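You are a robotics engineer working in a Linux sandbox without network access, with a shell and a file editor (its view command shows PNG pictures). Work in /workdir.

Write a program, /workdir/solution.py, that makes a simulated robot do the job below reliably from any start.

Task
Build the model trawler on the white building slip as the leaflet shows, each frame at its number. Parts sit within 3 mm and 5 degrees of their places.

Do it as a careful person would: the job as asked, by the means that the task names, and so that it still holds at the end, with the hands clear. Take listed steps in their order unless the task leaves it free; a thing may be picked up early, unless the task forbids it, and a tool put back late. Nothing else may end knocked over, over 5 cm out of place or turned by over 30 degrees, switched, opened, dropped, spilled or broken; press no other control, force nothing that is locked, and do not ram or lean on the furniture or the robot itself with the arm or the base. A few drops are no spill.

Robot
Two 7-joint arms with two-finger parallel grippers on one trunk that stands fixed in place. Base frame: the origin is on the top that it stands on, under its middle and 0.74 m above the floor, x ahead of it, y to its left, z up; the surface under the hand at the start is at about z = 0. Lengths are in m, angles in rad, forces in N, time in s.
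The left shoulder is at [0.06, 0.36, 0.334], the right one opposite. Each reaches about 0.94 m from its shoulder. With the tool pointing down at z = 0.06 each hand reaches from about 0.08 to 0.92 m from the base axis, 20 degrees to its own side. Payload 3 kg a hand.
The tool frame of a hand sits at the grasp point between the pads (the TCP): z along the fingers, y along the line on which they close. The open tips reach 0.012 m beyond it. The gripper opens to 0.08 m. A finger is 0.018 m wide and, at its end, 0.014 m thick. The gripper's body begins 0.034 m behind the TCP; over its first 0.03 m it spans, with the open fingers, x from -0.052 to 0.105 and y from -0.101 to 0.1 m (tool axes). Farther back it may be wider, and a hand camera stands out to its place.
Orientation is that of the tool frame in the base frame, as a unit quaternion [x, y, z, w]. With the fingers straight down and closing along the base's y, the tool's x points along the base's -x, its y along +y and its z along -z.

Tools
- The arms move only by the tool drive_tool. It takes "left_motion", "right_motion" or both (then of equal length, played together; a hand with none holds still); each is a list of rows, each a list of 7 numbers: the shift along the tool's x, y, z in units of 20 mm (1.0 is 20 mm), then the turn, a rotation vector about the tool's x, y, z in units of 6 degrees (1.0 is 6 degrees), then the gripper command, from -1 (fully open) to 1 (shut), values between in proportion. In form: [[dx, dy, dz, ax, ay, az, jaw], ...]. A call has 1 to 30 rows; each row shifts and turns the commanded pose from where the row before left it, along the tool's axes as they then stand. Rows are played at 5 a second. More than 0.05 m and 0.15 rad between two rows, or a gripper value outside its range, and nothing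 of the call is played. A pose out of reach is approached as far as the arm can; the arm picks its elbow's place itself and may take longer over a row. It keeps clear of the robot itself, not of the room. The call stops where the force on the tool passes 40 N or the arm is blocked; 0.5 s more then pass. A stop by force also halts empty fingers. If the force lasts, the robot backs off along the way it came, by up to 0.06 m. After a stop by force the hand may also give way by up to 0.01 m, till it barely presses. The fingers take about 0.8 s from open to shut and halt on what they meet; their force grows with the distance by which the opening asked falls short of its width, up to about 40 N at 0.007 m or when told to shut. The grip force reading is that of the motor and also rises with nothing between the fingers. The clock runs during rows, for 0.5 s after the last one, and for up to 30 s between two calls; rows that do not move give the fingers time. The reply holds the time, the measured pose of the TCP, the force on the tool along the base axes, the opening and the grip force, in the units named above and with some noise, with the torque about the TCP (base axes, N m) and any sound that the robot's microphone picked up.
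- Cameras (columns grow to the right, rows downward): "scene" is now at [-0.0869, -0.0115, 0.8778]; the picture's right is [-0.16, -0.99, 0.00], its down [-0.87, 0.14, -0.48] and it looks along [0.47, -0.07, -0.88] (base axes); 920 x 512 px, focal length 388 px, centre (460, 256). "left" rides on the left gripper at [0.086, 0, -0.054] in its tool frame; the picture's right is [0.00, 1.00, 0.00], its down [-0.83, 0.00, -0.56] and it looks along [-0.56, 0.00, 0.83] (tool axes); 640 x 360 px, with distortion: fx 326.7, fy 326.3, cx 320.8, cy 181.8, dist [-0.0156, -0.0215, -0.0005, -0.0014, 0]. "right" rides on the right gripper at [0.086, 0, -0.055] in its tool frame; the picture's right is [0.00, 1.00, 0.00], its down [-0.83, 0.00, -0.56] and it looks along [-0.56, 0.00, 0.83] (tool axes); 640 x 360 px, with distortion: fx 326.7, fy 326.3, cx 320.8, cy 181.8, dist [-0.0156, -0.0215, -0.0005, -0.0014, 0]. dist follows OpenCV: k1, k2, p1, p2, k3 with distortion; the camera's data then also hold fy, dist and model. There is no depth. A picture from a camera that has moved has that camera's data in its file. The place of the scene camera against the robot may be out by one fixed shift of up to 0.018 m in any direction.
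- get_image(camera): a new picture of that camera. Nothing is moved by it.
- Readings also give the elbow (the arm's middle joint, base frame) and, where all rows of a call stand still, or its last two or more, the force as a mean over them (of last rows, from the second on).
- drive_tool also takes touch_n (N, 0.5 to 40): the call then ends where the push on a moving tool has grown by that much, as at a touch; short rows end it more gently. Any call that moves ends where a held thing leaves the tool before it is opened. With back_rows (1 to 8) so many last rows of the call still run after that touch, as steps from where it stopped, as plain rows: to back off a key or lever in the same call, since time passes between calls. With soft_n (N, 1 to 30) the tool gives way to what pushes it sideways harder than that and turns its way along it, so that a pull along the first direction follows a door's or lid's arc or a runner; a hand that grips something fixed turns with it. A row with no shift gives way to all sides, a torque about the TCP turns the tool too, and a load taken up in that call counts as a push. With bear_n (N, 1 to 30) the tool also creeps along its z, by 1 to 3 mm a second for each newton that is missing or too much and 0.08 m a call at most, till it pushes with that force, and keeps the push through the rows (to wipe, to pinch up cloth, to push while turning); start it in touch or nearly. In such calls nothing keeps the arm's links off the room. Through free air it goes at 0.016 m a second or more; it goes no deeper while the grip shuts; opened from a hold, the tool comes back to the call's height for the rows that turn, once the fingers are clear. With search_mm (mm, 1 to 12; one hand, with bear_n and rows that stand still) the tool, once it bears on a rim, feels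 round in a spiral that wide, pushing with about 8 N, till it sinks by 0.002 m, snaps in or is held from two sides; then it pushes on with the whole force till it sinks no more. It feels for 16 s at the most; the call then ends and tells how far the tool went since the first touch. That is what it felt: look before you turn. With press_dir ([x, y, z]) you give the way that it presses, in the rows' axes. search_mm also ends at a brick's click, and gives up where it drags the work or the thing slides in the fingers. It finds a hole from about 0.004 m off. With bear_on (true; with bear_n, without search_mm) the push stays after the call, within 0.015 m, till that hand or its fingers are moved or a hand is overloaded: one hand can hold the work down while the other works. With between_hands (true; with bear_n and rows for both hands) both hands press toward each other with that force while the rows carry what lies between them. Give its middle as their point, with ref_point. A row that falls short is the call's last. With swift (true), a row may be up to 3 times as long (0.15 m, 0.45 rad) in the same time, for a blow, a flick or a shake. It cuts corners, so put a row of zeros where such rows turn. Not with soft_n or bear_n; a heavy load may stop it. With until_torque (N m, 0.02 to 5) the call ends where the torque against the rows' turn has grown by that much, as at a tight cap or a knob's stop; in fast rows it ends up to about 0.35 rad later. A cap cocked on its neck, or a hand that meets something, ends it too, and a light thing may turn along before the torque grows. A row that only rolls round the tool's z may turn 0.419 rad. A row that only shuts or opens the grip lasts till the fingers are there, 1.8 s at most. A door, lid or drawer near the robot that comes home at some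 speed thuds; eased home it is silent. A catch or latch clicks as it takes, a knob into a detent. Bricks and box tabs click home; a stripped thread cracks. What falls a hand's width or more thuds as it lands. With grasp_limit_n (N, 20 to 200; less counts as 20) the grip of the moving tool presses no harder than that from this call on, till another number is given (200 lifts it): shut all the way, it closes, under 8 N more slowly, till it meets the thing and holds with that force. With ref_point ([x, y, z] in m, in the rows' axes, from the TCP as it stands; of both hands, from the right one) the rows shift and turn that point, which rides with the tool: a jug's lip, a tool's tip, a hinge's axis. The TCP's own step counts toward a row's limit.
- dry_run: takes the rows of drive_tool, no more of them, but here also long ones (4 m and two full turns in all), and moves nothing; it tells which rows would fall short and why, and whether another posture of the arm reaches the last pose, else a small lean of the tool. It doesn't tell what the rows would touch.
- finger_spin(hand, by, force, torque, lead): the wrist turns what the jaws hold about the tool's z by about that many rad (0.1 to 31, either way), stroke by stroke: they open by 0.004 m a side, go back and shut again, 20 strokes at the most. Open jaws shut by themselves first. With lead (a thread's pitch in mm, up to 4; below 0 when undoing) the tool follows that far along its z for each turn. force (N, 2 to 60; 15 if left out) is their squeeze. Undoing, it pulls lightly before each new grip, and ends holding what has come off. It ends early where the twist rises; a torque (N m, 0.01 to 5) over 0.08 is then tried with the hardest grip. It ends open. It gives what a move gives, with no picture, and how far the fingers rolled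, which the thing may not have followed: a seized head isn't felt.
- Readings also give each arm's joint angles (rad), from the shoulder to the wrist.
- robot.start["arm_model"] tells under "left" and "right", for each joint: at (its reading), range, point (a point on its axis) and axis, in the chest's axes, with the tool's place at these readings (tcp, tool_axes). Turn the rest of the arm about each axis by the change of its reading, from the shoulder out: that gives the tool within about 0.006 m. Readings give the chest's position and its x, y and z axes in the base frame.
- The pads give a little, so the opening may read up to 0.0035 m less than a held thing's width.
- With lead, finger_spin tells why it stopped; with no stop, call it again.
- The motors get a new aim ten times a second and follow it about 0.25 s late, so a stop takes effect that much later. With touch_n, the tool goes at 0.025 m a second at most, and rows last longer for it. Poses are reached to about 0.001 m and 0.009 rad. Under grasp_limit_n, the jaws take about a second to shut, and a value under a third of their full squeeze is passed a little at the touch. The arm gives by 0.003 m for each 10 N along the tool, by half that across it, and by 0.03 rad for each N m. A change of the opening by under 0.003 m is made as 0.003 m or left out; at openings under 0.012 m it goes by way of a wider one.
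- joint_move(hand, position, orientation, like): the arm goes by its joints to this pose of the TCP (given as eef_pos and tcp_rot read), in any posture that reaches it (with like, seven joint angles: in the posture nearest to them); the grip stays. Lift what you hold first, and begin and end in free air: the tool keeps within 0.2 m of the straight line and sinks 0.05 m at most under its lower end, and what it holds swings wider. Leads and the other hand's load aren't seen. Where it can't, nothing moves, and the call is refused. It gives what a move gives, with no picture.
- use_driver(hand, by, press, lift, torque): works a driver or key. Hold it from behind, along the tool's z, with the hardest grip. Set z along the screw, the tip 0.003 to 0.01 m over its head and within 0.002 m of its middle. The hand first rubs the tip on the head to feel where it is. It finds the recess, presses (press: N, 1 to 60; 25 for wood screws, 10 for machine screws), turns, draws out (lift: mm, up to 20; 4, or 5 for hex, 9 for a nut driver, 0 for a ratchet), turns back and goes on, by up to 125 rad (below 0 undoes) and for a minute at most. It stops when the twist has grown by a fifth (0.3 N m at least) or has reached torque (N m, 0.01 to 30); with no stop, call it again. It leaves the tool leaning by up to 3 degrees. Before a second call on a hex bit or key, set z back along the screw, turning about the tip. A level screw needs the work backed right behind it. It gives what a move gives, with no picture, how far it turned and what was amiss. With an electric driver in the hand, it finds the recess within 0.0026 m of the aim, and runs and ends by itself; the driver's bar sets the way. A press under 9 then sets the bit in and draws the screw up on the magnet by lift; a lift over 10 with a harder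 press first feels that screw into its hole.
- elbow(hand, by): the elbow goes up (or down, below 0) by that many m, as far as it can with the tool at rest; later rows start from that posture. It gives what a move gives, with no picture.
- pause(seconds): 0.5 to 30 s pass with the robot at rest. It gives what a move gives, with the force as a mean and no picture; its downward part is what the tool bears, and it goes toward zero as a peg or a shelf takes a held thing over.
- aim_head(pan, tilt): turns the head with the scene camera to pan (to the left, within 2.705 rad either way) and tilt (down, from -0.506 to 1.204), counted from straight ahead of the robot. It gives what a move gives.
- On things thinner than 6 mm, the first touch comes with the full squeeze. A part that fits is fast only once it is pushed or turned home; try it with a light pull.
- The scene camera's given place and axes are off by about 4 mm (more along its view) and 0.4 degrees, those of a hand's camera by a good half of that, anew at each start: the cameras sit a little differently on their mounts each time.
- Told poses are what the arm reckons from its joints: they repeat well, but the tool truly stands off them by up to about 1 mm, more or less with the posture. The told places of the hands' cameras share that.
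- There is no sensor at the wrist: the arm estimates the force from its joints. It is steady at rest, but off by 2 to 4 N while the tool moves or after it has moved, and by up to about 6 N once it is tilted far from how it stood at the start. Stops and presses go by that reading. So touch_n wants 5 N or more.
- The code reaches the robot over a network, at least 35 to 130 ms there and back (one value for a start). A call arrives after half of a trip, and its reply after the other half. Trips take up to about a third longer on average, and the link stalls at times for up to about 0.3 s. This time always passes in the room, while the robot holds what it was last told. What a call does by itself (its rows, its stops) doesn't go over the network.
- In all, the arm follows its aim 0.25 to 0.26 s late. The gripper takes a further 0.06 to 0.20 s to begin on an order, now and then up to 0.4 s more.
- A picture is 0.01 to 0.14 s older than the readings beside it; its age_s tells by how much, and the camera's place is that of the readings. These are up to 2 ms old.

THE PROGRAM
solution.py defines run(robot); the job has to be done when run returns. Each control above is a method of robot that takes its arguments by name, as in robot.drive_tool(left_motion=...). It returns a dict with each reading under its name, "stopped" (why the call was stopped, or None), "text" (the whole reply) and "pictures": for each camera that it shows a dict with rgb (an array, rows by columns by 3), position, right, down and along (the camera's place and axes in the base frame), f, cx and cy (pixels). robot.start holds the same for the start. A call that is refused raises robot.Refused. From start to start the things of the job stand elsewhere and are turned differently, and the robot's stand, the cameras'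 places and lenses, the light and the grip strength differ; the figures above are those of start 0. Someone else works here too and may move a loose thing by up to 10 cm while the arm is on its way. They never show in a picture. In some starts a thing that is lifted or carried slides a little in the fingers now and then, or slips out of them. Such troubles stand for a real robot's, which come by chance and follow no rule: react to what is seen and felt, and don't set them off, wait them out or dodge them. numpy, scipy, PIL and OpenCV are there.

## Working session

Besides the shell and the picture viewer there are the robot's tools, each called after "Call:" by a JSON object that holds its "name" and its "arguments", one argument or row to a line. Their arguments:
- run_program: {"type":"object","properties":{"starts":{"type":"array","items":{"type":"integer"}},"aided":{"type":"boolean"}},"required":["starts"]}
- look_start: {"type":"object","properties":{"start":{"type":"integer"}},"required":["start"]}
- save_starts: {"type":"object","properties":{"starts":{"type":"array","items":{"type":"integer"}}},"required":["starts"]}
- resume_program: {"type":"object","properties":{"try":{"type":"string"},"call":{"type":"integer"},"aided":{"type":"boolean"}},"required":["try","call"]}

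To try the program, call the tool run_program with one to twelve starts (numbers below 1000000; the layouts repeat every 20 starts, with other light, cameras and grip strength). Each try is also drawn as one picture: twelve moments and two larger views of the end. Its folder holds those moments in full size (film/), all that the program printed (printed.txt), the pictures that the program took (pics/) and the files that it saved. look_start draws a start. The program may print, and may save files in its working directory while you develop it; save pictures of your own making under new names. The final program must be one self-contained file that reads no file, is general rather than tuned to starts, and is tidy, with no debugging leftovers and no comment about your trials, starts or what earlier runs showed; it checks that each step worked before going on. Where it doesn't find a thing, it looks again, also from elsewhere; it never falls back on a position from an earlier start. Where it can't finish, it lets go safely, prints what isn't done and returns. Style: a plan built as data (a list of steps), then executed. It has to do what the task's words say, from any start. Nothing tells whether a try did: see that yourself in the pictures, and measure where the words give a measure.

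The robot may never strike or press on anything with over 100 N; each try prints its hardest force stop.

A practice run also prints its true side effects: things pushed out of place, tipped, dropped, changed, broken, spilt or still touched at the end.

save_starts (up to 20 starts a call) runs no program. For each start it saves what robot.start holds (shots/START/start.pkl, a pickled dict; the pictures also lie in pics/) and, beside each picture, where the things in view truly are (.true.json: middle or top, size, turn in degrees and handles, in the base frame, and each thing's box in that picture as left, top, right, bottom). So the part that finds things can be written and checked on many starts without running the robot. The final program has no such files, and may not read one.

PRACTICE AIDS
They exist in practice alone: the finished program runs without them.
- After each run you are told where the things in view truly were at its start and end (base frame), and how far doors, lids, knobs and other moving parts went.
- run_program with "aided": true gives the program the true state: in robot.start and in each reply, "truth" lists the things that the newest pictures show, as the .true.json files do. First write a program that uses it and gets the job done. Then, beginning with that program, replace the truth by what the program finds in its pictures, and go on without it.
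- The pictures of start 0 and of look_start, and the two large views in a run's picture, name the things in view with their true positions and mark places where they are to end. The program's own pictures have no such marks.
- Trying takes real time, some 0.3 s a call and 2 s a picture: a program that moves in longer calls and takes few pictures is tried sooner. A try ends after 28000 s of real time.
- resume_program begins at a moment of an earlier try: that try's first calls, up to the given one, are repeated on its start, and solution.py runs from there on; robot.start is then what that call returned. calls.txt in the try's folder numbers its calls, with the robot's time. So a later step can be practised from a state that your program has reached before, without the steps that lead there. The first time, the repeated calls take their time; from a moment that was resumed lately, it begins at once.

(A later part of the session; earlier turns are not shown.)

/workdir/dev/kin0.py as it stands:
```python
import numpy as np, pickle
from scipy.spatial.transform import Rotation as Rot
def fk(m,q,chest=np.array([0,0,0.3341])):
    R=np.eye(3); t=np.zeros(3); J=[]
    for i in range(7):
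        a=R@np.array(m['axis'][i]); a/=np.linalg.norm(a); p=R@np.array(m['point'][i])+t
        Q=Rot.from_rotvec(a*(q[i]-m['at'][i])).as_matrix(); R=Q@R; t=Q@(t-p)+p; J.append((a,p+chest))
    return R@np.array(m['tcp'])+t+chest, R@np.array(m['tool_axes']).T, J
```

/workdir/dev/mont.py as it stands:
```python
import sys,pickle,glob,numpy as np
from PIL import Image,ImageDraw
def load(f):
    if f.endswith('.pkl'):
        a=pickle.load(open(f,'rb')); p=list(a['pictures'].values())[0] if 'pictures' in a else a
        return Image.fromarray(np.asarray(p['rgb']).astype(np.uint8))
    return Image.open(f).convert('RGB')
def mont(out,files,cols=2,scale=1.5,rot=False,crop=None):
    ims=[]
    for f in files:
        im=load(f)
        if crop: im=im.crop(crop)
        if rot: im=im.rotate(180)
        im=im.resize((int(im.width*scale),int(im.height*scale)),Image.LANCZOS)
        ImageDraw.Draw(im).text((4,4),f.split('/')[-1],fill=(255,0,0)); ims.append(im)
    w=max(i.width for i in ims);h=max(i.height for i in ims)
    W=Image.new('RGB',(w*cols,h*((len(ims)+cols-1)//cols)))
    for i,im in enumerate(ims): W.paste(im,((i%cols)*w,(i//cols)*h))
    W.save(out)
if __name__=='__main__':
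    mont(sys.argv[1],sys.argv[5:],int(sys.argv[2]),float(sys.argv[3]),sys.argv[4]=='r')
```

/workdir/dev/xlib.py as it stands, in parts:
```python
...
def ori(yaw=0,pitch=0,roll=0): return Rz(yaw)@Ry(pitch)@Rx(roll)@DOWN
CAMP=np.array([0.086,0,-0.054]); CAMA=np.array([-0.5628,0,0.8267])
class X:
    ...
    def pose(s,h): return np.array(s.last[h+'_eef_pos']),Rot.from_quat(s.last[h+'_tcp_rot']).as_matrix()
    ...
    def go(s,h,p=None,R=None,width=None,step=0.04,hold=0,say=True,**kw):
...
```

Call:
{"name": "run_program", "arguments": {
  "starts": [0],
  "aided": true
}}

```text
start 0: the program ran to its end; ended at 155 s after 100 calls; force stops 0; side effects: none; picture: runs/005_start0/film.png
truly, at the start (base frame, m): plywood keel middle [0.269, -0.018, 0.044], turned -90.0 degrees; hull frame middle [0.357, 0.26, 0.042], turned 0.0 degrees; hull frame middle [0.297, -0.28, 0.038], turned 0.0 degrees; hull frame middle [0.477, 0.26, 0.036], turned 0.0 degrees; hull frame middle [0.417, -0.28, 0.036], turned 0.0 degrees; hull frame middle [0.297, 0.26, 0.036], turned 0.0 degrees; hull frame middle [0.357, -0.28, 0.036], turned 0.0 degrees; hull frame middle [0.417, 0.26, 0.037], turned 0.0 degrees; brown stringer middle [0.217, 0.125, 0.02], turned -90.0 degrees; brown stringer middle [0.217, -0.145, 0.02], turned -90.0 degrees; aft deck middle [0.475, 0.09, 0.031], turned -90.0 degrees; fore deck middle [0.475, -0.109, 0.02], turned -90.0 degrees; trawler wheelhouse middle [0.554, -0.275, 0.025], turned 135.0 degrees; trawler mast middle [0.487, -0.325, 0.055], turned -90.0 degrees; leaflet middle [0.644, -0.002, 0.133], turned -89.0 degrees; building slip middle [0.357, 0.0, 0.023], turned -90.0 degrees
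truly, at the end (base frame, m): plywood keel middle [0.269, -0.018, 0.044], turned -90.0 degrees; hull frame middle [0.357, 0.26, 0.042], turned 0.0 degrees; hull frame middle [0.297, -0.28, 0.038], turned 0.0 degrees; hull frame middle [0.477, 0.26, 0.036], turned 0.0 degrees; hull frame middle [0.417, -0.28, 0.036], turned 0.0 degrees; hull frame middle [0.297, 0.26, 0.036], turned 0.0 degrees; hull frame middle [0.357, -0.28, 0.036], turned 0.0 degrees; hull frame middle [0.417, 0.26, 0.037], turned 0.0 degrees; brown stringer middle [0.217, 0.125, 0.02], turned -90.0 degrees; brown stringer middle [0.217, -0.145, 0.02], turned -90.0 degrees; aft deck middle [0.475, 0.09, 0.031], turned -90.0 degrees; fore deck middle [0.475, -0.109, 0.02], turned -90.0 degrees; trawler wheelhouse middle [0.554, -0.275, 0.025], turned 135.0 degrees; trawler mast middle [0.487, -0.325, 0.055], turned -90.0 degrees; building slip middle [0.357, 0.0, 0.023], turned -90.0 degrees; trawler kit board middle [0.357, -0.01, 0.025], turned -90.0 degrees
-4.1] [0.   0.11 0.  ] [2.4, -0.6, -2.0] [0.616, 0.145, 0.257, 2.52, -0.075, 0.483, 0.935]
y [-2.  -0.5 -4.1] [0.   0.11 0.  ] [2.0, -1.0, -1.9] [0.614, 0.143, 0.257, 2.522, -0.073, 0.483, 0.934]
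y [-2.  -0.9 -4.1] [0.   0.11 0.  ] [2.0, -0.9, -1.8] [0.614, 0.143, 0.257, 2.522, -0.073, 0.483, 0.934]
y [-2.  -1.2 -4.1] [0.   0.11 0.  ] [2.0, -0.9, -1.8] [0.614, 0.143, 0.257, 2.522, -0.073, 0.483, 0.934]
y [-1.9 -0.3 -3.9] [0.   0.11 0.  ] [1.8, -1.5, -2.0] [0.613, 0.141, 0.257, 2.525, -0.073, 0.482, 0.93]
y [-1.9 -0.6 -3.9] [0.   0.11 0.  ] [1.8, -1.4, -2.0] [0.613, 0.141, 0.257, 2.524, -0.073, 0.482, 0.93]
y [-1.9 -0.9 -3.9] [0.   0.11 0.  ] [1.8, -1.4, -2.1] [0.613, 0.141, 0.257, 2.524, -0.073, 0.482, 0.93]
y [-2.9  0.2 -4.1] [0.   0.11 0.  ] [1.2, -1.6, -2.2] [0.613, 0.14, 0.257, 2.529, -0.072, 0.48, 0.93]
slow ramp x
x [-2.8 -0.3 -4.1] [0.   0.11 0.  ] [0.8, -1.6, -2.4] [0.613, 0.14, 0.257, 2.527, -0.073, 0.48, 0.93]
x [-2.2 -0.5 -4.1] [0.   0.11 0.  ] [0.7, -1.3, -2.9] [0.613, 0.141, 0.255, 2.525, -0.073, 0.482, 0.929]
x [-2.5 -0.5 -4.1] [0.   0.11 0.  ] [0.6, -1.5, -2.9] [0.613, 0.141, 0.255, 2.525, -0.073, 0.482, 0.93]
x [-2.8 -0.5 -4.1] [0.   0.11 0.  ] [0.6, -1.5, -3.0] [0.613, 0.141, 0.255, 2.525, -0.073, 0.482, 0.93]
x [-2.  -0.8 -4.1] [0.   0.11 0.  ] [0.6, -0.8, -2.5] [0.611, 0.143, 0.255, 2.522, -0.073, 0.482, 0.929]
x [-2.4 -0.8 -4.2] [0.   0.11 0.  ] [0.6, -0.7, -2.5] [0.611, 0.143, 0.255, 2.522, -0.073, 0.482, 0.929]
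x [-2.7 -0.8 -4.1] [0.   0.11 0.  ] [0.6, -0.7, -2.4] [0.611, 0.143, 0.255, 2.522, -0.073, 0.482, 0.929]
x [-2.9 -0.8 -4.1] [0.   0.11 0.  ] [0.6, -0.7, -2.6] [0.611, 0.143, 0.255, 2.522, -0.073, 0.482, 0.929]
x [-2.2 -0.9 -4.3] [0.   0.11 0.  ] [0.6, -0.8, -1.8] [0.611, 0.147, 0.253, 2.52, -0.075, 0.483, 0.927]
x [-2.6 -0.9 -4.3] [0.   0.11 0.  ] [0.6, -0.9, -1.8] [0.611, 0.145, 0.253, 2.52, -0.075, 0.483, 0.927]
x [-2.9 -0.9 -4.3] [0.   0.11 0.  ] [0.7, -0.8, -1.9] [0.611, 0.145, 0.253, 2.52, -0.075, 0.483, 0.927]
x [-1.8 -0.1 -4.2] [0.   0.11 0.  ] [0.4, -0.6, -2.5] [0.609, 0.147, 0.253, 2.52, -0.073, 0.483, 0.923]
x [-2.1 -0.1 -4.2] [0.   0.11 0.  ] [0.5, -0.7, -2.4] [0.609, 0.147, 0.253, 2.52, -0.075, 0.483, 0.925]
x [-2.4 -0.1 -4.2] [0.   0.11 0.  ] [0.4, -0.7, -2.4] [0.609, 0.147, 0.253, 2.52, -0.075, 0.483, 0.925]
x [-2.7 -0.1 -4.2] [0.   0.11 0.  ] [0.4, -0.6, -2.4] [0.609, 0.147, 0.253, 2.52, -0.075, 0.483, 0.925]
x [-2.3 -0.3 -4.3] [0.   0.11 0.  ] [-0.1, 0.1, -2.7] [0.607, 0.148, 0.251, 2.517, -0.075, 0.483, 0.923]
```

```bash
cd /workdir; cat runs/005_start0/printed.txt | cut -c1-150
```

```text
t=1.4 right to [ 350. -450.  300.] err [-0.2 -0.5 -0.5] rot [ 0.11 -0.23  0.11] F [-1.1, 1.2, 0.2] w 0.08 g 0.1 stop None
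rand [-0.4 -0.3  0. ] [0.04 0.23 0.11] [-0.8, 0.3, -1.2] [0.593, 0.288, 0.272, 2.433, -0.176, 0.438, 0.681]
rand [-0.7  0.3  0.4] [-0.1  -0.24  0.22] [-1.7, -0.8, -1.8] [0.565, 0.093, 0.222, 2.543, -0.045, 0.506, 0.99]
rand [-0.4  0.5  0.5] [-0.23  0.04  0.08] [0.4, 0.6, -1.8] [0.557, 0.009, 0.267, 2.594, 0.0, 0.539, 0.476]
rand [-0.1 -0.4  0.6] [0.25 0.2  0.  ] [-0.4, -0.8, -2.7] [0.607, 0.206, 0.272, 2.346, -0.098, 0.606, 0.728]
rand [-0.4  0.4  0.7] [-0.11  0.23  0.23] [-0.7, 1.5, -1.7] [0.592, 0.216, 0.225, 2.457, -0.099, 0.476, 0.85]
rand [-0.1 -0.1 -0. ] [-0.1  -0.23  0.19] [1.4, 1.5, -2.4] [0.696, 0.106, 0.281, 2.508, -0.065, 0.529, 1.138]
rand [0.6 0.  1.2] [-0.11 -0.02  0.11] [0.0, -0.2, -2.6] [0.646, 0.066, 0.23, 2.461, -0.026, 0.613, 1.232]
rand [-0.3 -0.1  0.5] [-0.23  0.01 -0.03] [-0.4, -0.1, -2.7] [0.6, 0.098, 0.236, 2.513, -0.038, 0.532, 0.789]
at [-0.3  0.   0.7] [-0.11  0.    0.  ] [-0.6, 0.8, -1.7] [0.634, 0.136, 0.239, 2.515, -0.066, 0.494, 0.93]
hold [-0.2  0.1  0.7] [-0.23  0.   -0.11] [-0.5, 0.9, -1.4] [0.632, 0.136, 0.241, 2.515, -0.065, 0.492, 0.925]
hold [-0.2  0.1  0.7] [-0.23  0.   -0.11] [-0.6, 0.9, -1.5] [0.632, 0.136, 0.241, 2.515, -0.065, 0.492, 0.925]
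hold [-0.2  0.1  0.7] [-0.23  0.    0.  ] [-0.5, 0.8, -1.5] [0.632, 0.136, 0.241, 2.515, -0.065, 0.492, 0.925]
down8[-0.6  0.4  0. ] [-0.2  0.2  0.5] [-0.11  0.   -0.11] [-0.3, 1.1, -2.1] [0.632, 0.134, 0.241, 2.517, -0.063, 0.492, 0.927]
down8[ 0.  -0.3  0. ] [0.1 0.  0.8] [-0.23  0.    0.  ] [0.7, 1.2, -1.9] [0.63, 0.136, 0.241, 2.513, -0.065, 0.494, 0.925]
down8[-0.   0.6  0. ] [ 0.3 -0.   1.1] [-0.23  0.    0.  ] [0.1, 1.5, -0.3] [0.63, 0.134, 0.241, 2.515, -0.063, 0.494, 0.923]
down8[ 0.7 -0.2  0. ] [-0.2 -0.5  0.9] [-0.23  0.    0.  ] [0.7, 1.8, -2.8] [0.63, 0.138, 0.243, 2.512, -0.065, 0.496, 0.927]
     on [-0.3 -0.4  0.3] [-0.23  0.    0.  ] [0.5, 1.1, -2.7] [0.63, 0.143, 0.241, 2.513, -0.068, 0.489, 0.929]
     on [-0.3 -0.2  0. ] [-0.23  0.   -0.11] [1.4, 1.1, -2.0] [0.63, 0.15, 0.239, 2.513, -0.072, 0.482, 0.93]
down8[ 0.1 -0.3  0. ] [-0.1  0.1  0.5] [-0.23  0.    0.  ] [0.1, 0.2, -2.0] [0.63, 0.138, 0.243, 2.513, -0.065, 0.494, 0.927]
     on [-0.4 -0.1  0.1] [-0.23  0.    0.  ] [1.1, -0.2, -1.0] [0.63, 0.143, 0.243, 2.513, -0.068, 0.487, 0.929]
     on [-0.1 -0.1  0. ] [-0.23  0.    0.  ] [0.7, -0.5, -0.7] [0.63, 0.15, 0.241, 2.513, -0.072, 0.482, 0.932]
down8slow[ 0.2 -0.3  0. ] [-0.4 -0.  -0.2] [-0.11  0.    0.  ] [0.1, 1.0, 0.7] [0.628, 0.14, 0.244, 2.513, -0.066, 0.492, 0.929]
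down8slow[-0.2  0.6  0. ] [0.1 0.1 0.1] [-0.23  0.    0.  ] [-0.1, -0.6, -0.8] [0.627, 0.136, 0.244, 2.517, -0.066, 0.492, 0.925]
down8slow[-0.4  0.2  0. ] [-0.5 -0.5 -0.3] [-0.23  0.   -0.11] [-1.0, 0.0, -1.0] [0.628, 0.138, 0.246, 2.515, -0.066, 0.49, 0.929]
down8slow[-0.7  0.5  0. ] [-0.1  0.3 -0.5] [-0.11  0.    0.  ] [0.2, -1.3, 0.4] [0.627, 0.138, 0.246, 2.519, -0.066, 0.49, 0.927]
     on [0.2 0.1 0.1] [-0.23  0.   -0.11] [0.3, -1.3, 0.4] [0.627, 0.141, 0.244, 2.519, -0.068, 0.485, 0.929]
     on [ 0.1  0.1 -0.3] [-0.23  0.   -0.11] [0.4, -1.2, 0.1] [0.627, 0.148, 0.243, 2.517, -0.072, 0.48, 0.932]
down8slow[ 0.5 -0.4  0. ] [-0.4  0.  -0.6] [-0.23  0.    0.  ] [0.2, -0.5, 0.2] [0.627, 0.14, 0.246, 2.513, -0.068, 0.49, 0.929]
     on [-0.5  0.  -0.7] [-0.23  0.    0.  ] [0.4, -0.6, 0.1] [0.627, 0.147, 0.244, 2.513, -0.072, 0.485, 0.932]
     on [-0.6 -0.1 -0.4] [-0.23  0.   -0.11] [0.1, -0.9, 0.8] [0.627, 0.152, 0.244, 2.513, -0.073, 0.482, 0.934]
diag[ 0.6 -0.7  0. ] [-0.4 -0.3 -0.5] [-0.11  0.    0.  ] [0.2, 1.0, 0.3] [0.627, 0.141, 0.246, 2.512, -0.07, 0.492, 0.93]
diag[-0.3 -0.6  0. ] [-0.2 -0.1 -0.4] [-0.23  0.   -0.11] [0.2, 0.7, 1.1] [0.627, 0.14, 0.248, 2.513, -0.068, 0.492, 0.93]
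diag[-0.1  0.5  0. ] [-0.3 -0.1 -0.9] [-0.11  0.    0.  ] [-1.1, 0.2, 0.1] [0.625, 0.14, 0.246, 2.515, -0.068, 0.489, 0.929]
diag[-0.4 -0.7  0. ] [ 0.  -0.6 -0.2] [-0.11  0.   -0.11] [-0.7, 0.6, 0.1] [0.627, 0.141, 0.248, 2.512, -0.07, 0.492, 0.932]
     on [ 0.  -0.6 -0.7] [-0.23  0.   -0.11] [-0.7, 0.1, -0.5] [0.627, 0.147, 0.248, 2.512, -0.072, 0.487, 0.934]
     on [-0.1 -0.4 -0.9] [-0.23  0.   -0.11] [-0.8, -0.1, -0.9] [0.627, 0.152, 0.246, 2.513, -0.075, 0.48, 0.935]
diag[-0.2 -0.5  0. ] [-0.   0.2 -0.7] [-0.23  0.   -0.11] [0.7, 0.9, -2.5] [0.623, 0.14, 0.248, 2.513, -0.068, 0.49, 0.929]
     on [ 0.2 -0.6 -1. ] [-0.23  0.   -0.11] [-0.1, 0.6, -1.5] [0.625, 0.148, 0.248, 2.512, -0.073, 0.485, 0.934]
     on [-0.2 -0.6 -1.6] [-0.23  0.   -0.11] [-0.4, 1.3, -1.7] [0.627, 0.155, 0.246, 2.512, -0.077, 0.478, 0.935]
diagslow[-0.7  0.1  0. ] [-0.1 -0.6 -0.7] [-0.23  0.   -0.11] [-1.1, 1.4, -2.5] [0.623, 0.14, 0.25, 2.515, -0.068, 0.49, 0.93]
diagslow[-0.3  0.3  0. ] [-0.6 -0.3 -1.1] [-0.23  0.   -0.11] [0.6, 1.5, -2.7] [0.623, 0.141, 0.25, 2.517, -0.07, 0.489, 0.93]
diagslow[-0.5  0.7  0. ] [ 0.4  0.3 -0.8] [-0.23  0.   -0.11] [0.7, 1.0, -1.9] [0.621, 0.14, 0.25, 2.517, -0.068, 0.489, 0.927]
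diagslow[-0.2 -0.6  0. ] [ 0.5  0.9 -0.4] [-0.23  0.   -0.11] [1.2, 0.1, -1.0] [0.621, 0.14, 0.25, 2.515, -0.068, 0.49, 0.927]
     on [ 0.2 -0.1 -0.7] [-0.23  0.   -0.11] [0.9, 0.7, -1.0] [0.623, 0.147, 0.248, 2.512, -0.073, 0.485, 0.932]
     on [ 0.3  0.2 -1.2] [-0.23  0.   -0.11] [1.4, -0.2, -0.6] [0.623, 0.154, 0.248, 2.513, -0.077, 0.478, 0.934]
diagslow[0.2 0.7 0. ] [ 0.5  1.  -0.9] [-0.11  0.    0.  ] [1.0, 1.0, -1.1] [0.618, 0.138, 0.25, 2.517, -0.068, 0.49, 0.925]
     on [ 0.3  0.5 -1.1] [-0.23  0.    0.  ] [0.7, 1.6, -0.4] [0.62, 0.145, 0.248, 2.517, -0.072, 0.483, 0.929]
     on [ 0.4  0.8 -1.4] [-0.23  0.   -0.11] [0.1, 0.8, -0.6] [0.62, 0.152, 0.248, 2.517, -0.075, 0.478, 0.93]
diagvslow[-0.1  0.7  0. ] [ 0.5  0.1 -0.9] [-0.23  0.   -0.11] [-0.1, 1.1, -1.2] [0.62, 0.14, 0.25, 2.517, -0.07, 0.489, 0.927]
diagvslow[-0.  -0.1  0. ] [-0.6 -0.3 -1.8] [-0.23  0.   -0.11] [0.2, 0.9, -2.0] [0.621, 0.143, 0.251, 2.515, -0.072, 0.487, 0.932]
diagvslow[0.2 0.8 0. ] [-0.7 -0.2 -2.2] [-0.23  0.   -0.11] [-0.9, 0.8, -2.0] [0.62, 0.143, 0.251, 2.517, -0.072, 0.485, 0.93]
diagvslow[ 0.7 -0.1  0. ] [-1.3 -0.9 -2.3] [-0.23  0.   -0.11] [-0.5, 0.5, -3.3] [0.621, 0.147, 0.251, 2.513, -0.073, 0.487, 0.934]
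     on [-0.6 -0.7 -2.9] [-0.23  0.   -0.11] [-1.2, 0.5, -3.4] [0.621, 0.154, 0.25, 2.512, -0.077, 0.48, 0.935]
     on [-0.6 -1.1 -3.3] [-0.23  0.   -0.11] [-1.8, -0.6, -2.7] [0.623, 0.161, 0.248, 2.512, -0.08, 0.475, 0.939]
diagvslow[ 0.4 -0.   0. ] [-1.7 -1.2 -3.4] [-0.23  0.    0.  ] [-0.5, 1.2, -2.2] [0.621, 0.148, 0.251, 2.515, -0.075, 0.483, 0.937]
     on [-1.8 -1.2 -3.6] [-0.23  0.   -0.11] [0.4, 0.8, -2.2] [0.623, 0.154, 0.251, 2.513, -0.079, 0.476, 0.939]
     on [-1.7 -1.3 -3. ] [-0.23  0.   -0.11] [0.4, 0.4, -2.4] [0.623, 0.159, 0.25, 2.513, -0.08, 0.473, 0.941]
dither2 [-1.6 -1.4 -3.8] [-0.11  0.   -0.23] [-1.2, 0.3, -1.9] [0.621, 0.148, 0.253, 2.515, -0.075, 0.483, 0.935]
dither2 [-1.6 -0.6 -3.5] [-0.11  0.11 -0.11] [0.2, -0.3, -1.3] [0.62, 0.147, 0.253, 2.515, -0.075, 0.485, 0.934]
dither2 [-2.  -0.8 -3.7] [-0.11  0.11  0.  ] [-0.2, -0.5, -2.3] [0.62, 0.147, 0.253, 2.515, -0.075, 0.483, 0.937]
dither2 [-2.1 -0.8 -3.3] [-0.11  0.11 -0.11] [-0.2, 0.6, -3.0] [0.621, 0.145, 0.255, 2.519, -0.073, 0.483, 0.937]
dither2 [-2.  -0.3 -3.4] [-0.11  0.11 -0.23] [0.3, 1.6, -1.5] [0.618, 0.147, 0.255, 2.517, -0.073, 0.483, 0.93]
dither1.5 [-2.5 -0.3 -3.5] [-0.11  0.11 -0.11] [0.5, 0.0, -1.3] [0.62, 0.143, 0.257, 2.52, -0.073, 0.482, 0.935]
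dither1.5 [-2.4 -0.6 -3.5] [-0.11  0.11  0.  ] [0.6, 0.9, -2.7] [0.618, 0.147, 0.255, 2.517, -0.075, 0.483, 0.935]
dither1.5 [-2.5 -0.4 -3.6] [-0.11  0.11 -0.11] [0.6, 2.1, -0.8] [0.618, 0.143, 0.257, 2.522, -0.073, 0.482, 0.935]
dither1.5 [-2.2 -0.3 -3.7] [-0.11  0.11 -0.23] [-0.1, 1.8, -2.4] [0.616, 0.147, 0.257, 2.517, -0.075, 0.485, 0.934]
dither1.5 [-2.8 -0.3 -3.9] [0.   0.11 0.  ] [2.2, -0.5, -2.4] [0.618, 0.148, 0.257, 2.515, -0.077, 0.485, 0.939]
slow ramp y
y [-2.8 -0.6 -3.9] [0.   0.11 0.  ] [2.2, -0.6, -2.4] [0.618, 0.148, 0.257, 2.515, -0.077, 0.485, 0.939]
y [-2.8 -0.9 -3.9] [0.   0.11 0.  ] [2.1, -0.6, -2.5] [0.618, 0.148, 0.257, 2.515, -0.077, 0.485, 0.939]
y [-2.6 -0.2 -3.9] [0.   0.11 0.  ] [2.5, -0.6, -2.0] [0.616, 0.147, 0.257, 2.519, -0.075, 0.485, 0.937]
y [-2.6 -0.6 -3.9] [0.   0.11 0.  ] [2.4, -0.6, -1.9] [0.616, 0.147, 0.257, 2.519, -0.075, 0.485, 0.937]
y [-2.6 -0.9 -3.9] [0.   0.11 0.  ] [2.4, -0.7, -1.9] [0.616, 0.147, 0.257, 2.519, -0.075, 0.485, 0.937]
y [-2.1 -0.1 -4. ] [0.   0.11 0.  ] [2.5, -0.6, -2.0] [0.616, 0.145, 0.257, 2.52, -0.075, 0.483, 0.935]
y [-2.2 -0.5 -4.1] [0.   0.11 0.  ] [2.4, -0.7, -1.9] [0.616, 0.145, 0.257, 2.52, -0.075, 0.483, 0.935]
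y [-2.2 -0.8 -4.1] [0.   0.11 0.  ] [2.3, -0.6, -1.8] [0.616, 0.145, 0.257, 2.52, -0.075, 0.483, 0.935]
y [-2.2 -1.1 -4.1] [0.   0.11 0.  ] [2.4, -0.6, -2.0] [0.616, 0.145, 0.257, 2.52, -0.075, 0.483, 0.935]
y [-2.  -0.5 -4.1] [0.   0.11 0.  ] [2.0, -1.0, -1.9] [0.614, 0.143, 0.257, 2.522, -0.073, 0.483, 0.934]
y [-2.  -0.9 -4.1] [0.   0.11 0.  ] [2.0, -0.9, -1.8] [0.614, 0.143, 0.257, 2.522, -0.073, 0.483, 0.934]
y [-2.  -1.2 -4.1] [0.   0.11 0.  ] [2.0, -0.9, -1.8] [0.614, 0.143, 0.257, 2.522, -0.073, 0.483, 0.934]
y [-1.9 -0.3 -3.9] [0.   0.11 0.  ] [1.8, -1.5, -2.0] [0.613, 0.141, 0.257, 2.525, -0.073, 0.482, 0.93]
y [-1.9 -0.6 -3.9] [0.   0.11 0.  ] [1.8, -1.4, -2.0] [0.613, 0.141, 0.257, 2.524, -0.073, 0.482, 0.93]
y [-1.9 -0.9 -3.9] [0.   0.11 0.  ] [1.8, -1.4, -2.1] [0.613, 0.141, 0.257, 2.524, -0.073, 0.482, 0.93]
y [-2.9  0.2 -4.1] [0.   0.11 0.  ] [1.2, -1.6, -2.2] [0.613, 0.14, 0.257, 2.529, -0.072, 0.48, 0.93]
slow ramp x
x [-2.8 -0.3 -4.1] [0.   0.11 0.  ] [0.8, -1.6, -2.4] [0.613, 0.14, 0.257, 2.527, -0.073, 0.48, 0.93]
x [-2.2 -0.5 -4.1] [0.   0.11 0.  ] [0.7, -1.3, -2.9] [0.613, 0.141, 0.255, 2.525, -0.073, 0.482, 0.929]
x [-2.5 -0.5 -4.1] [0.   0.11 0.  ] [0.6, -1.5, -2.9] [0.613, 0.141, 0.255, 2.525, -0.073, 0.482, 0.93]
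x [-2.8 -0.5 -4.1] [0.   0.11 0.  ] [0.6, -1.5, -3.0] [0.613, 0.141, 0.255, 2.525, -0.073, 0.482, 0.93]
x [-2.  -0.8 -4.1] [0.   0.11 0.  ] [0.6, -0.8, -2.5] [0.611, 0.143, 0.255, 2.522, -0.073, 0.482, 0.929]
x [-2.4 -0.8 -4.2] [0.   0.11 0.  ] [0.6, -0.7, -2.5] [0.611, 0.143, 0.255, 2.522, -0.073, 0.482, 0.929]
x [-2.7 -0.8 -4.1] [0.   0.11 0.  ] [0.6, -0.7, -2.4] [0.611, 0.143, 0.255, 2.522, -0.073, 0.482, 0.929]
x [-2.9 -0.8 -4.1] [0.   0.11 0.  ] [0.6, -0.7, -2.6] [0.611, 0.143, 0.255, 2.522, -0.073, 0.482, 0.929]
x [-2.2 -0.9 -4.3] [0.   0.11 0.  ] [0.6, -0.8, -1.8] [0.611, 0.147, 0.253, 2.52, -0.075, 0.483, 0.927]
x [-2.6 -0.9 -4.3] [0.   0.11 0.  ] [0.6, -0.9, -1.8] [0.611, 0.145, 0.253, 2.52, -0.075, 0.483, 0.927]
x [-2.9 -0.9 -4.3] [0.   0.11 0.  ] [0.7, -0.8, -1.9] [0.611, 0.145, 0.253, 2.52, -0.075, 0.483, 0.927]
x [-1.8 -0.1 -4.2] [0.   0.11 0.  ] [0.4, -0.6, -2.5] [0.609, 0.147, 0.253, 2.52, -0.073, 0.483, 0.923]
x [-2.1 -0.1 -4.2] [0.   0.11 0.  ] [0.5, -0.7, -2.4] [0.609, 0.147, 0.253, 2.52, -0.075, 0.483, 0.925]
x [-2.4 -0.1 -4.2] [0.   0.11 0.  ] [0.4, -0.7, -2.4] [0.609, 0.147, 0.253, 2.52, -0.075, 0.483, 0.925]
x [-2.7 -0.1 -4.2] [0.   0.11 0.  ] [0.4, -0.6, -2.4] [0.609, 0.147, 0.253, 2.52, -0.075, 0.483, 0.925]
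x [-2.3 -0.3 -4.3] [0.   0.11 0.  ] [-0.1, 0.1, -2.7] [0.607, 0.148, 0.251, 2.517, -0.075, 0.483, 0.923]
```

```bash
cd /workdir/dev && cat > e4.py <<'EOF'
def run(robot):
    x=X(robot); Y=0.1
    def v(h,t,d,R,name='cal',safe=0):
        p=np.array(t)-R@CAMA*d-R@CAMP
        if safe:
            p0,_=x.pose(h)
            if p0[2]<safe: x.go(h,[p0[0],p0[1],safe],say=False)
            x.go(h,[p[0],p[1],max(safe,p[2])],R,say=False)
        x.go(h,p,R,hold=3); snap(h,name)
    def snap(h,name):
        a=x.r.get_image(camera=h); a['state']=x.last
        pickle.dump(a,open(f'{x.n:03d}_{h}_{name}.pkl','wb')); x.n+=1
    pickle.dump(robot.start,open('start.pk','wb'))
    x.go('right',[0.45,-0.36,0.3],ori())
    cal=[(0,34,0,0.3),(0,34,0,0.17),(0,0,0.0,0.2),(90,0,0.0,0.22),(90,30,0,0.22),(180,20,0,0.22),(45,20,0,0.25)]
    for yaw,pitch,y,d in cal: v('left',[0.33,Y+y,0.026],d,ori(-yaw,pitch))
    h='left'
    v(h,[0.475,Y+0.09,0.02],0.15,ori(0,0),'aft',0.15)
    v(h,[0.475,Y+0.09,0.02],0.17,ori(-90,0),'aft',0.15)
    v(h,[0.475,Y+0.09,0.02],0.15,ori(0,34),'aft',0.15)
    v(h,[0.475,Y-0.10,0.02],0.15,ori(0,34),'fore',0.15)
    v(h,[0.475,Y-0.10,0.02],0.15,ori(0,0),'fore',0.15)
    v(h,[0.475,Y-0.10,0.02],0.17,ori(-90,0),'fore',0.15)
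    v(h,[0.269,Y-0.08,0.05],0.17,ori(-180,-10),'keel',0.15)
    v(h,[0.269,Y+0.06,0.05],0.17,ori(-180,-10),'keel',0.15)
    v(h,[0.217,Y-0.1,0.02],0.15,ori(-90,20),'stringer',0.15)
    v(h,[0.477,Y+0.26,0.04],0.15,ori(0,-10),'frame',0.15)
    v(h,[0.55,Y+0.2,0.08],0.22,ori(-90,-25),'leaf',0.25)
    x.go(h,[0.40,0.25,0.3],ori(-90,-30)); snap(h,'room')
    x.go(h,[0.40,0.25,0.3],ori(0,-45)); snap(h,'room')
    x.go(h,[0.40,0.45,0.3],ori(0))
    h='right'
    for yaw,pitch,y,d in cal: v(h,[0.33,Y+y,0.026],d,ori(yaw,pitch))
    v(h,[0.217,Y-0.145,0.02],0.17,ori(90,20),'stringer',0.15)
    v(h,[0.417,Y-0.28,0.04],0.15,ori(0,-10),'frame',0.15)
    v(h,[0.487,Y-0.325,0.05],0.16,ori(0,-10),'mast',0.18)
    for yaw,pitch in ((0,34),(0,-10),(90,-10),(180,-10),(-90,-10),(-45,0)):
        v(h,[0.401,-0.327,0.02],0.19 if pitch<20 else 0.2,ori(yaw,pitch),'wh',0.2)
    x.go(h,[0.42,-0.12,0.30],ori(0))
    # the right hand seen by the left camera, looking level along -y
    R=ori(-90,-55.75)
    x.go('left',[0.42,0.3,0.38],R)
    for yaw,w in ((0,0.08),(90,0.08),(90,0.004),(180,0.02),(45,0.02)):
        x.go(h,[0.42,-0.12,0.30],ori(yaw),width=w,hold=5)
        v('left',[0.42,-0.12,0.36],0.30,R,'hand')
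    x.go(h,[0.42,-0.12,0.33],ori(90),width=0.02,hold=5)
    v('left',[0.42,-0.12,0.35],0.24,ori(-90,-70),'hand')
    x.go(h,[0.42,-0.12,0.33],ori(0),width=0.02,hold=5)
    v('left',[0.42,-0.12,0.35],0.24,ori(-90,-70),'hand')
    x.go('left',[0.40,0.45,0.3],ori(0))
    for w in (0.08,0.06,0.04,0.02,0.012,0.004,0):
        x.go(h,[0.36,0.1,0.1],ori(0),width=w,hold=6); snap(h,'fingers')
EOF
cat xlib.py e4.py > ../solution.py
```

```text
(no output)
```

Call:
{"name": "run_program", "arguments": {
  "starts": [3],
  "aided": true
}}

```text
start 3: the program ran to its end; ended at 209 s after 150 calls; force stops 0; side effects: none; picture: runs/006_start3/film.png
truly, at the start (base frame, m): plywood keel middle [0.269, 0.082, 0.044], turned -90.0 degrees; hull frame middle [0.357, 0.36, 0.042], turned 0.0 degrees; hull frame middle [0.297, -0.18, 0.038], turned 0.0 degrees; hull frame middle [0.477, 0.36, 0.036], turned 0.0 degrees; hull frame middle [0.417, -0.18, 0.036], turned 0.0 degrees; hull frame middle [0.297, 0.36, 0.036], turned 0.0 degrees; hull frame middle [0.357, -0.18, 0.036], turned 0.0 degrees; hull frame middle [0.417, 0.36, 0.037], turned 0.0 degrees; brown stringer middle [0.217, 0.225, 0.02], turned -90.0 degrees; brown stringer middle [0.217, -0.045, 0.02], turned -90.0 degrees; aft deck middle [0.475, 0.19, 0.031], turned -90.0 degrees; fore deck middle [0.475, -0.009, 0.02], turned -90.0 degrees; trawler wheelhouse middle [0.401, -0.327, 0.02], turned 95.0 degrees; trawler mast middle [0.487, -0.225, 0.055], turned -90.0 degrees; leaflet middle [0.644, 0.105, 0.133], turned -90.0 degrees; building slip middle [0.357, 0.1, 0.023], turned -90.0 degrees
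truly, at the end (base frame, m): plywood keel middle [0.269, 0.082, 0.044], turned -90.0 degrees; hull frame middle [0.357, 0.36, 0.042], turned 0.0 degrees; hull frame middle [0.297, -0.18, 0.038], turned 0.0 degrees; hull frame middle [0.477, 0.36, 0.036], turned 0.0 degrees; hull frame middle [0.417, -0.18, 0.036], turned 0.0 degrees; hull frame middle [0.297, 0.36, 0.036], turned 0.0 degrees; hull frame middle [0.357, -0.18, 0.036], turned 0.0 degrees; hull frame middle [0.417, 0.36, 0.037], turned 0.0 degrees; brown stringer middle [0.217, 0.225, 0.02], turned -90.0 degrees; aft deck middle [0.475, 0.19, 0.031], turned -90.0 degrees; fore deck middle [0.475, -0.009, 0.02], turned -90.0 degrees; building slip middle [0.357, 0.1, 0.023], turned -90.0 degrees; trawler kit board middle [0.357, 0.09, 0.025], turned -90.0 degrees; leaflet middle [0.644, 0.105, 0.133], turned -90.0 degrees
.5, 3.2] w 0.08 g 0.1 stop None
t=163.8 right to [ 420. -120.  300.] err [ 0.3  0.9 -0.1] rot [ 0.    0.   -0.16] F [-1.0, -2.6, -0.2] w 0.08 g 0.1 stop None
t=165.1 left to [420.   87.  400.7] err [ 0.3 -0.6 -0.2] rot [-0.06 -0.   -0.  ] F [-0.3, 0.4, 3.5] w 0.08 g 0.2 stop None
t=166.9 right to [ 420. -120.  300.] err [ 0.  -0.4 -0.1] rot [0.   0.   0.16] F [-0.7, -0.8, 0.1] w 0.0038 g 0.1 stop None
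t=168.3 left to [420.   87.  400.7] err [ 0.8  0.9 -0.2] rot [-0.06 -0.   -0.  ] F [-0.3, 0.2, 3.0] w 0.08 g 0.1 stop None
t=172.3 right to [ 420. -120.  300.] err [ 0.1 -0.4  0.1] rot [-0.   -0.11  0.  ] F [-2.3, -1.4, 0.8] w 0.0197 g 0.1 stop None
t=173.7 left to [420.   87.  400.7] err [-0.4 -0.1  0.4] rot [-0.06 -0.   -0.  ] F [-0.9, 0.1, 3.4] w 0.08 g 0.0 stop None
t=178.7 right to [ 420. -120.  300.] err [ 0.4 -0.5  0. ] rot [0.   0.   0.03] F [-1.5, 0.9, 0.5] w 0.0197 g 0.2 stop None
t=180.1 left to [420.   87.  400.7] err [-0.4 -0.1  0.4] rot [-0.06 -0.   -0.  ] F [-0.9, 0.0, 3.3] w 0.08 g 0.0 stop None
t=182.9 right to [ 420. -120.  330.] err [-0.3  0.2  0.2] rot [-0.08  0.08  0.  ] F [-1.2, -1.8, 0.0] w 0.0197 g 0.1 stop None
t=184.5 left to [420.   32.5 353.3] err [ 0.4  0.3 -0.1] rot [ 0.62 -0.07 -0.25] F [-0.4, -2.0, 3.0] w 0.08 g 0.0 stop None
t=188.5 right to [ 420. -120.  330.] err [-0.3 -0.1 -0.6] rot [0.11 0.11 0.11] F [-1.3, -1.2, 0.9] w 0.0197 g 0.0 stop None
t=189.9 left to [420.   32.5 353.3] err [ 0.1  0.6 -0.2] rot [-0.12  0.14  0.2 ] F [-0.8, -1.7, 2.7] w 0.08 g 0.0 stop None
t=193.3 left to [400. 450. 300.] err [ 0.4 -0.7 -2. ] rot [-0.23 -0.11  0.11] F [0.7, 0.4, 1.4] w 0.08 g 0.0 stop None
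t=196.8 right to [360. 100. 100.] err [ 0.  -0.6 -0.4] rot [-0.23  0.    0.  ] F [-2.1, -0.5, 0.7] w 0.0798 g 0.0 stop None
t=198.9 right to [360. 100. 100.] err [-0.5  0.3  0.8] rot [-0.23  0.    0.  ] F [-0.6, -1.5, 1.3] w 0.0597 g 0.1 stop None
t=200.9 right to [360. 100. 100.] err [ 0.7 -0.4 -0.4] rot [0.23 0.23 0.  ] F [-2.0, -0.8, 1.0] w 0.0397 g 0.1 stop None
t=202.9 right to [360. 100. 100.] err [ 0.   0.3 -0.4] rot [ 0.23 -0.23 -0.11] F [-2.4, -1.0, 1.4] w 0.0197 g 0.0 stop None
t=204.9 right to [360. 100. 100.] err [0.  0.1 0.5] rot [ 0.23 -0.23 -0.11] F [-1.2, -0.2, 0.8] w 0.0119 g 0.0 stop None
t=207.0 right to [360. 100. 100.] err [0.1 0.2 0.5] rot [-0.11  0.23 -0.11] F [-1.7, -1.3, 0.1] w 0.0035 g 0.0 stop None
t=209.0 right to [360. 100. 100.] err [ 0.   0.3 -0.3] rot [-0.11  0.23  0.34] F [-1.1, -0.5, -0.4] w 0.0 g 17.3 stop None
```

```bash
cd /workdir; R=runs/006_start3; awk '{print}' $R/printed.txt | grep -v "stop None" ; python3 - <<'EOF'
import re
for l in open('/workdir/runs/006_start3/printed.txt'):
    m=re.search(r'err \[(.*?)\] rot \[(.*?)\]',l)
    if m and (max(abs(float(v)) for v in m[1].split())>2 or max(abs(float(v)) for v in m[2].split())>1): print(l.strip())
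EOF
cd dev; python3 t3.py ../$R 0.1 | grep -A1 "t [01]"; python3 mont.py a.png 3 1 r ../$R/*hand.pkl ../$R/*room.pkl ../$R/*leaf.pkl ../$R/*stringer.pkl; python3 mont.py b.png 3 1 r ../$R/*wh.pkl ../$R/*mast.pkl ../$R/*aft.pkl ../$R/*fore.pkl ../$R/*frame.pkl
```

```text
t=145.9 right to [ 401.  -288.5  117.9] err [11.4 -4.6 70.4] rot [ -1.24  -0.12 -26.67] F [-1.8, -0.4, 0.5] w 0.08 g 0.1 stop stopped in row 2 (right hand): the arm was blocked; the commanded pose is now the measured one
t=149.1 right to [ 386.2 -312.2  123.1] err [25.  30.7 65.4] rot [-12.03  -2.45 -71.3 ] F [-1.6, -1.7, 0.4] w 0.08 g 0.1 stop stopped in row 2 (right hand): the arm was blocked (forearm on something outside); the commanded pose is now the measured one
t=150.9 right to [ 420. -120.  300.] err [  -8.6 -145.9 -109.1] rot [ -11.41   -8.02 -112.93] F [-2.8, -1.5, 0.9] w 0.08 g 0.0 stop stopped in row 2 (right hand): the arm was blocked (forearm on something outside); the commanded pose is now the measured one
t=155.8 right to [ 420. -120.  300.] err [  -9.3 -131.7 -107.7] rot [ -11.33   -8.49 -110.43] F [-2.3, -0.5, 0.0] w 0.08 g 0.0 stop stopped in row 2 (right hand): the arm was blocked (forearm on something outside); the commanded pose is now the measured one
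t=81.6 left to [400. 250. 300.] err [ 1.3 -0.1 -0.6] rot [  2.4    2.94 -19.96] F [-0.1, 0.1, 1.4] w 0.08 g 0.2 stop None
t=145.9 right to [ 401.  -288.5  117.9] err [11.4 -4.6 70.4] rot [ -1.24  -0.12 -26.67] F [-1.8, -0.4, 0.5] w 0.08 g 0.1 stop stopped in row 2 (right hand): the arm was blocked; the commanded pose is now the measured one
t=149.1 right to [ 386.2 -312.2  123.1] err [25.  30.7 65.4] rot [-12.03  -2.45 -71.3 ] F [-1.6, -1.7, 0.4] w 0.08 g 0.1 stop stopped in row 2 (right hand): the arm was blocked (forearm on something outside); the commanded pose is now the measured one
t=150.9 right to [ 420. -120.  300.] err [  -8.6 -145.9 -109.1] rot [ -11.41   -8.02 -112.93] F [-2.8, -1.5, 0.9] w 0.08 g 0.0 stop stopped in row 2 (right hand): the arm was blocked (forearm on something outside); the commanded pose is now the measured one
t=155.8 right to [ 420. -120.  300.] err [  -9.3 -131.7 -107.7] rot [ -11.33   -8.49 -110.43] F [-2.3, -0.5, 0.0] w 0.08 g 0.0 stop stopped in row 2 (right hand): the arm was blocked (forearm on something outside); the commanded pose is now the measured one
left 0 [-1.44  0.56 -3.31 -2.61  3.37  2.03  0.38 -0.16  0.04  0.    0.    0.
  0.    0.    0.    0.  ] 0.14616492837374392
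--
left 1 [-1.35  0.47 -2.92 -2.47  3.07  3.47  0.87 -0.08 -0.82 -2.79  3.05  0.83
 -1.68 -0.57 -0.25 -0.02] 0.1124863542283963
--
right 0 [-0.4  -0.41  2.5   0.23  3.17  0.67  0.36 -0.35  0.11  0.    0.    0.
  0.    0.    0.    0.  ] 0.1719576445317343
--
right 1 [-0.23 -0.65  2.67 -1.01  1.97  1.68 -0.33  0.77  0.36 -0.26  0.53  2.
 -1.43  1.05  0.57 -0.53] 0.10857059187245961
```

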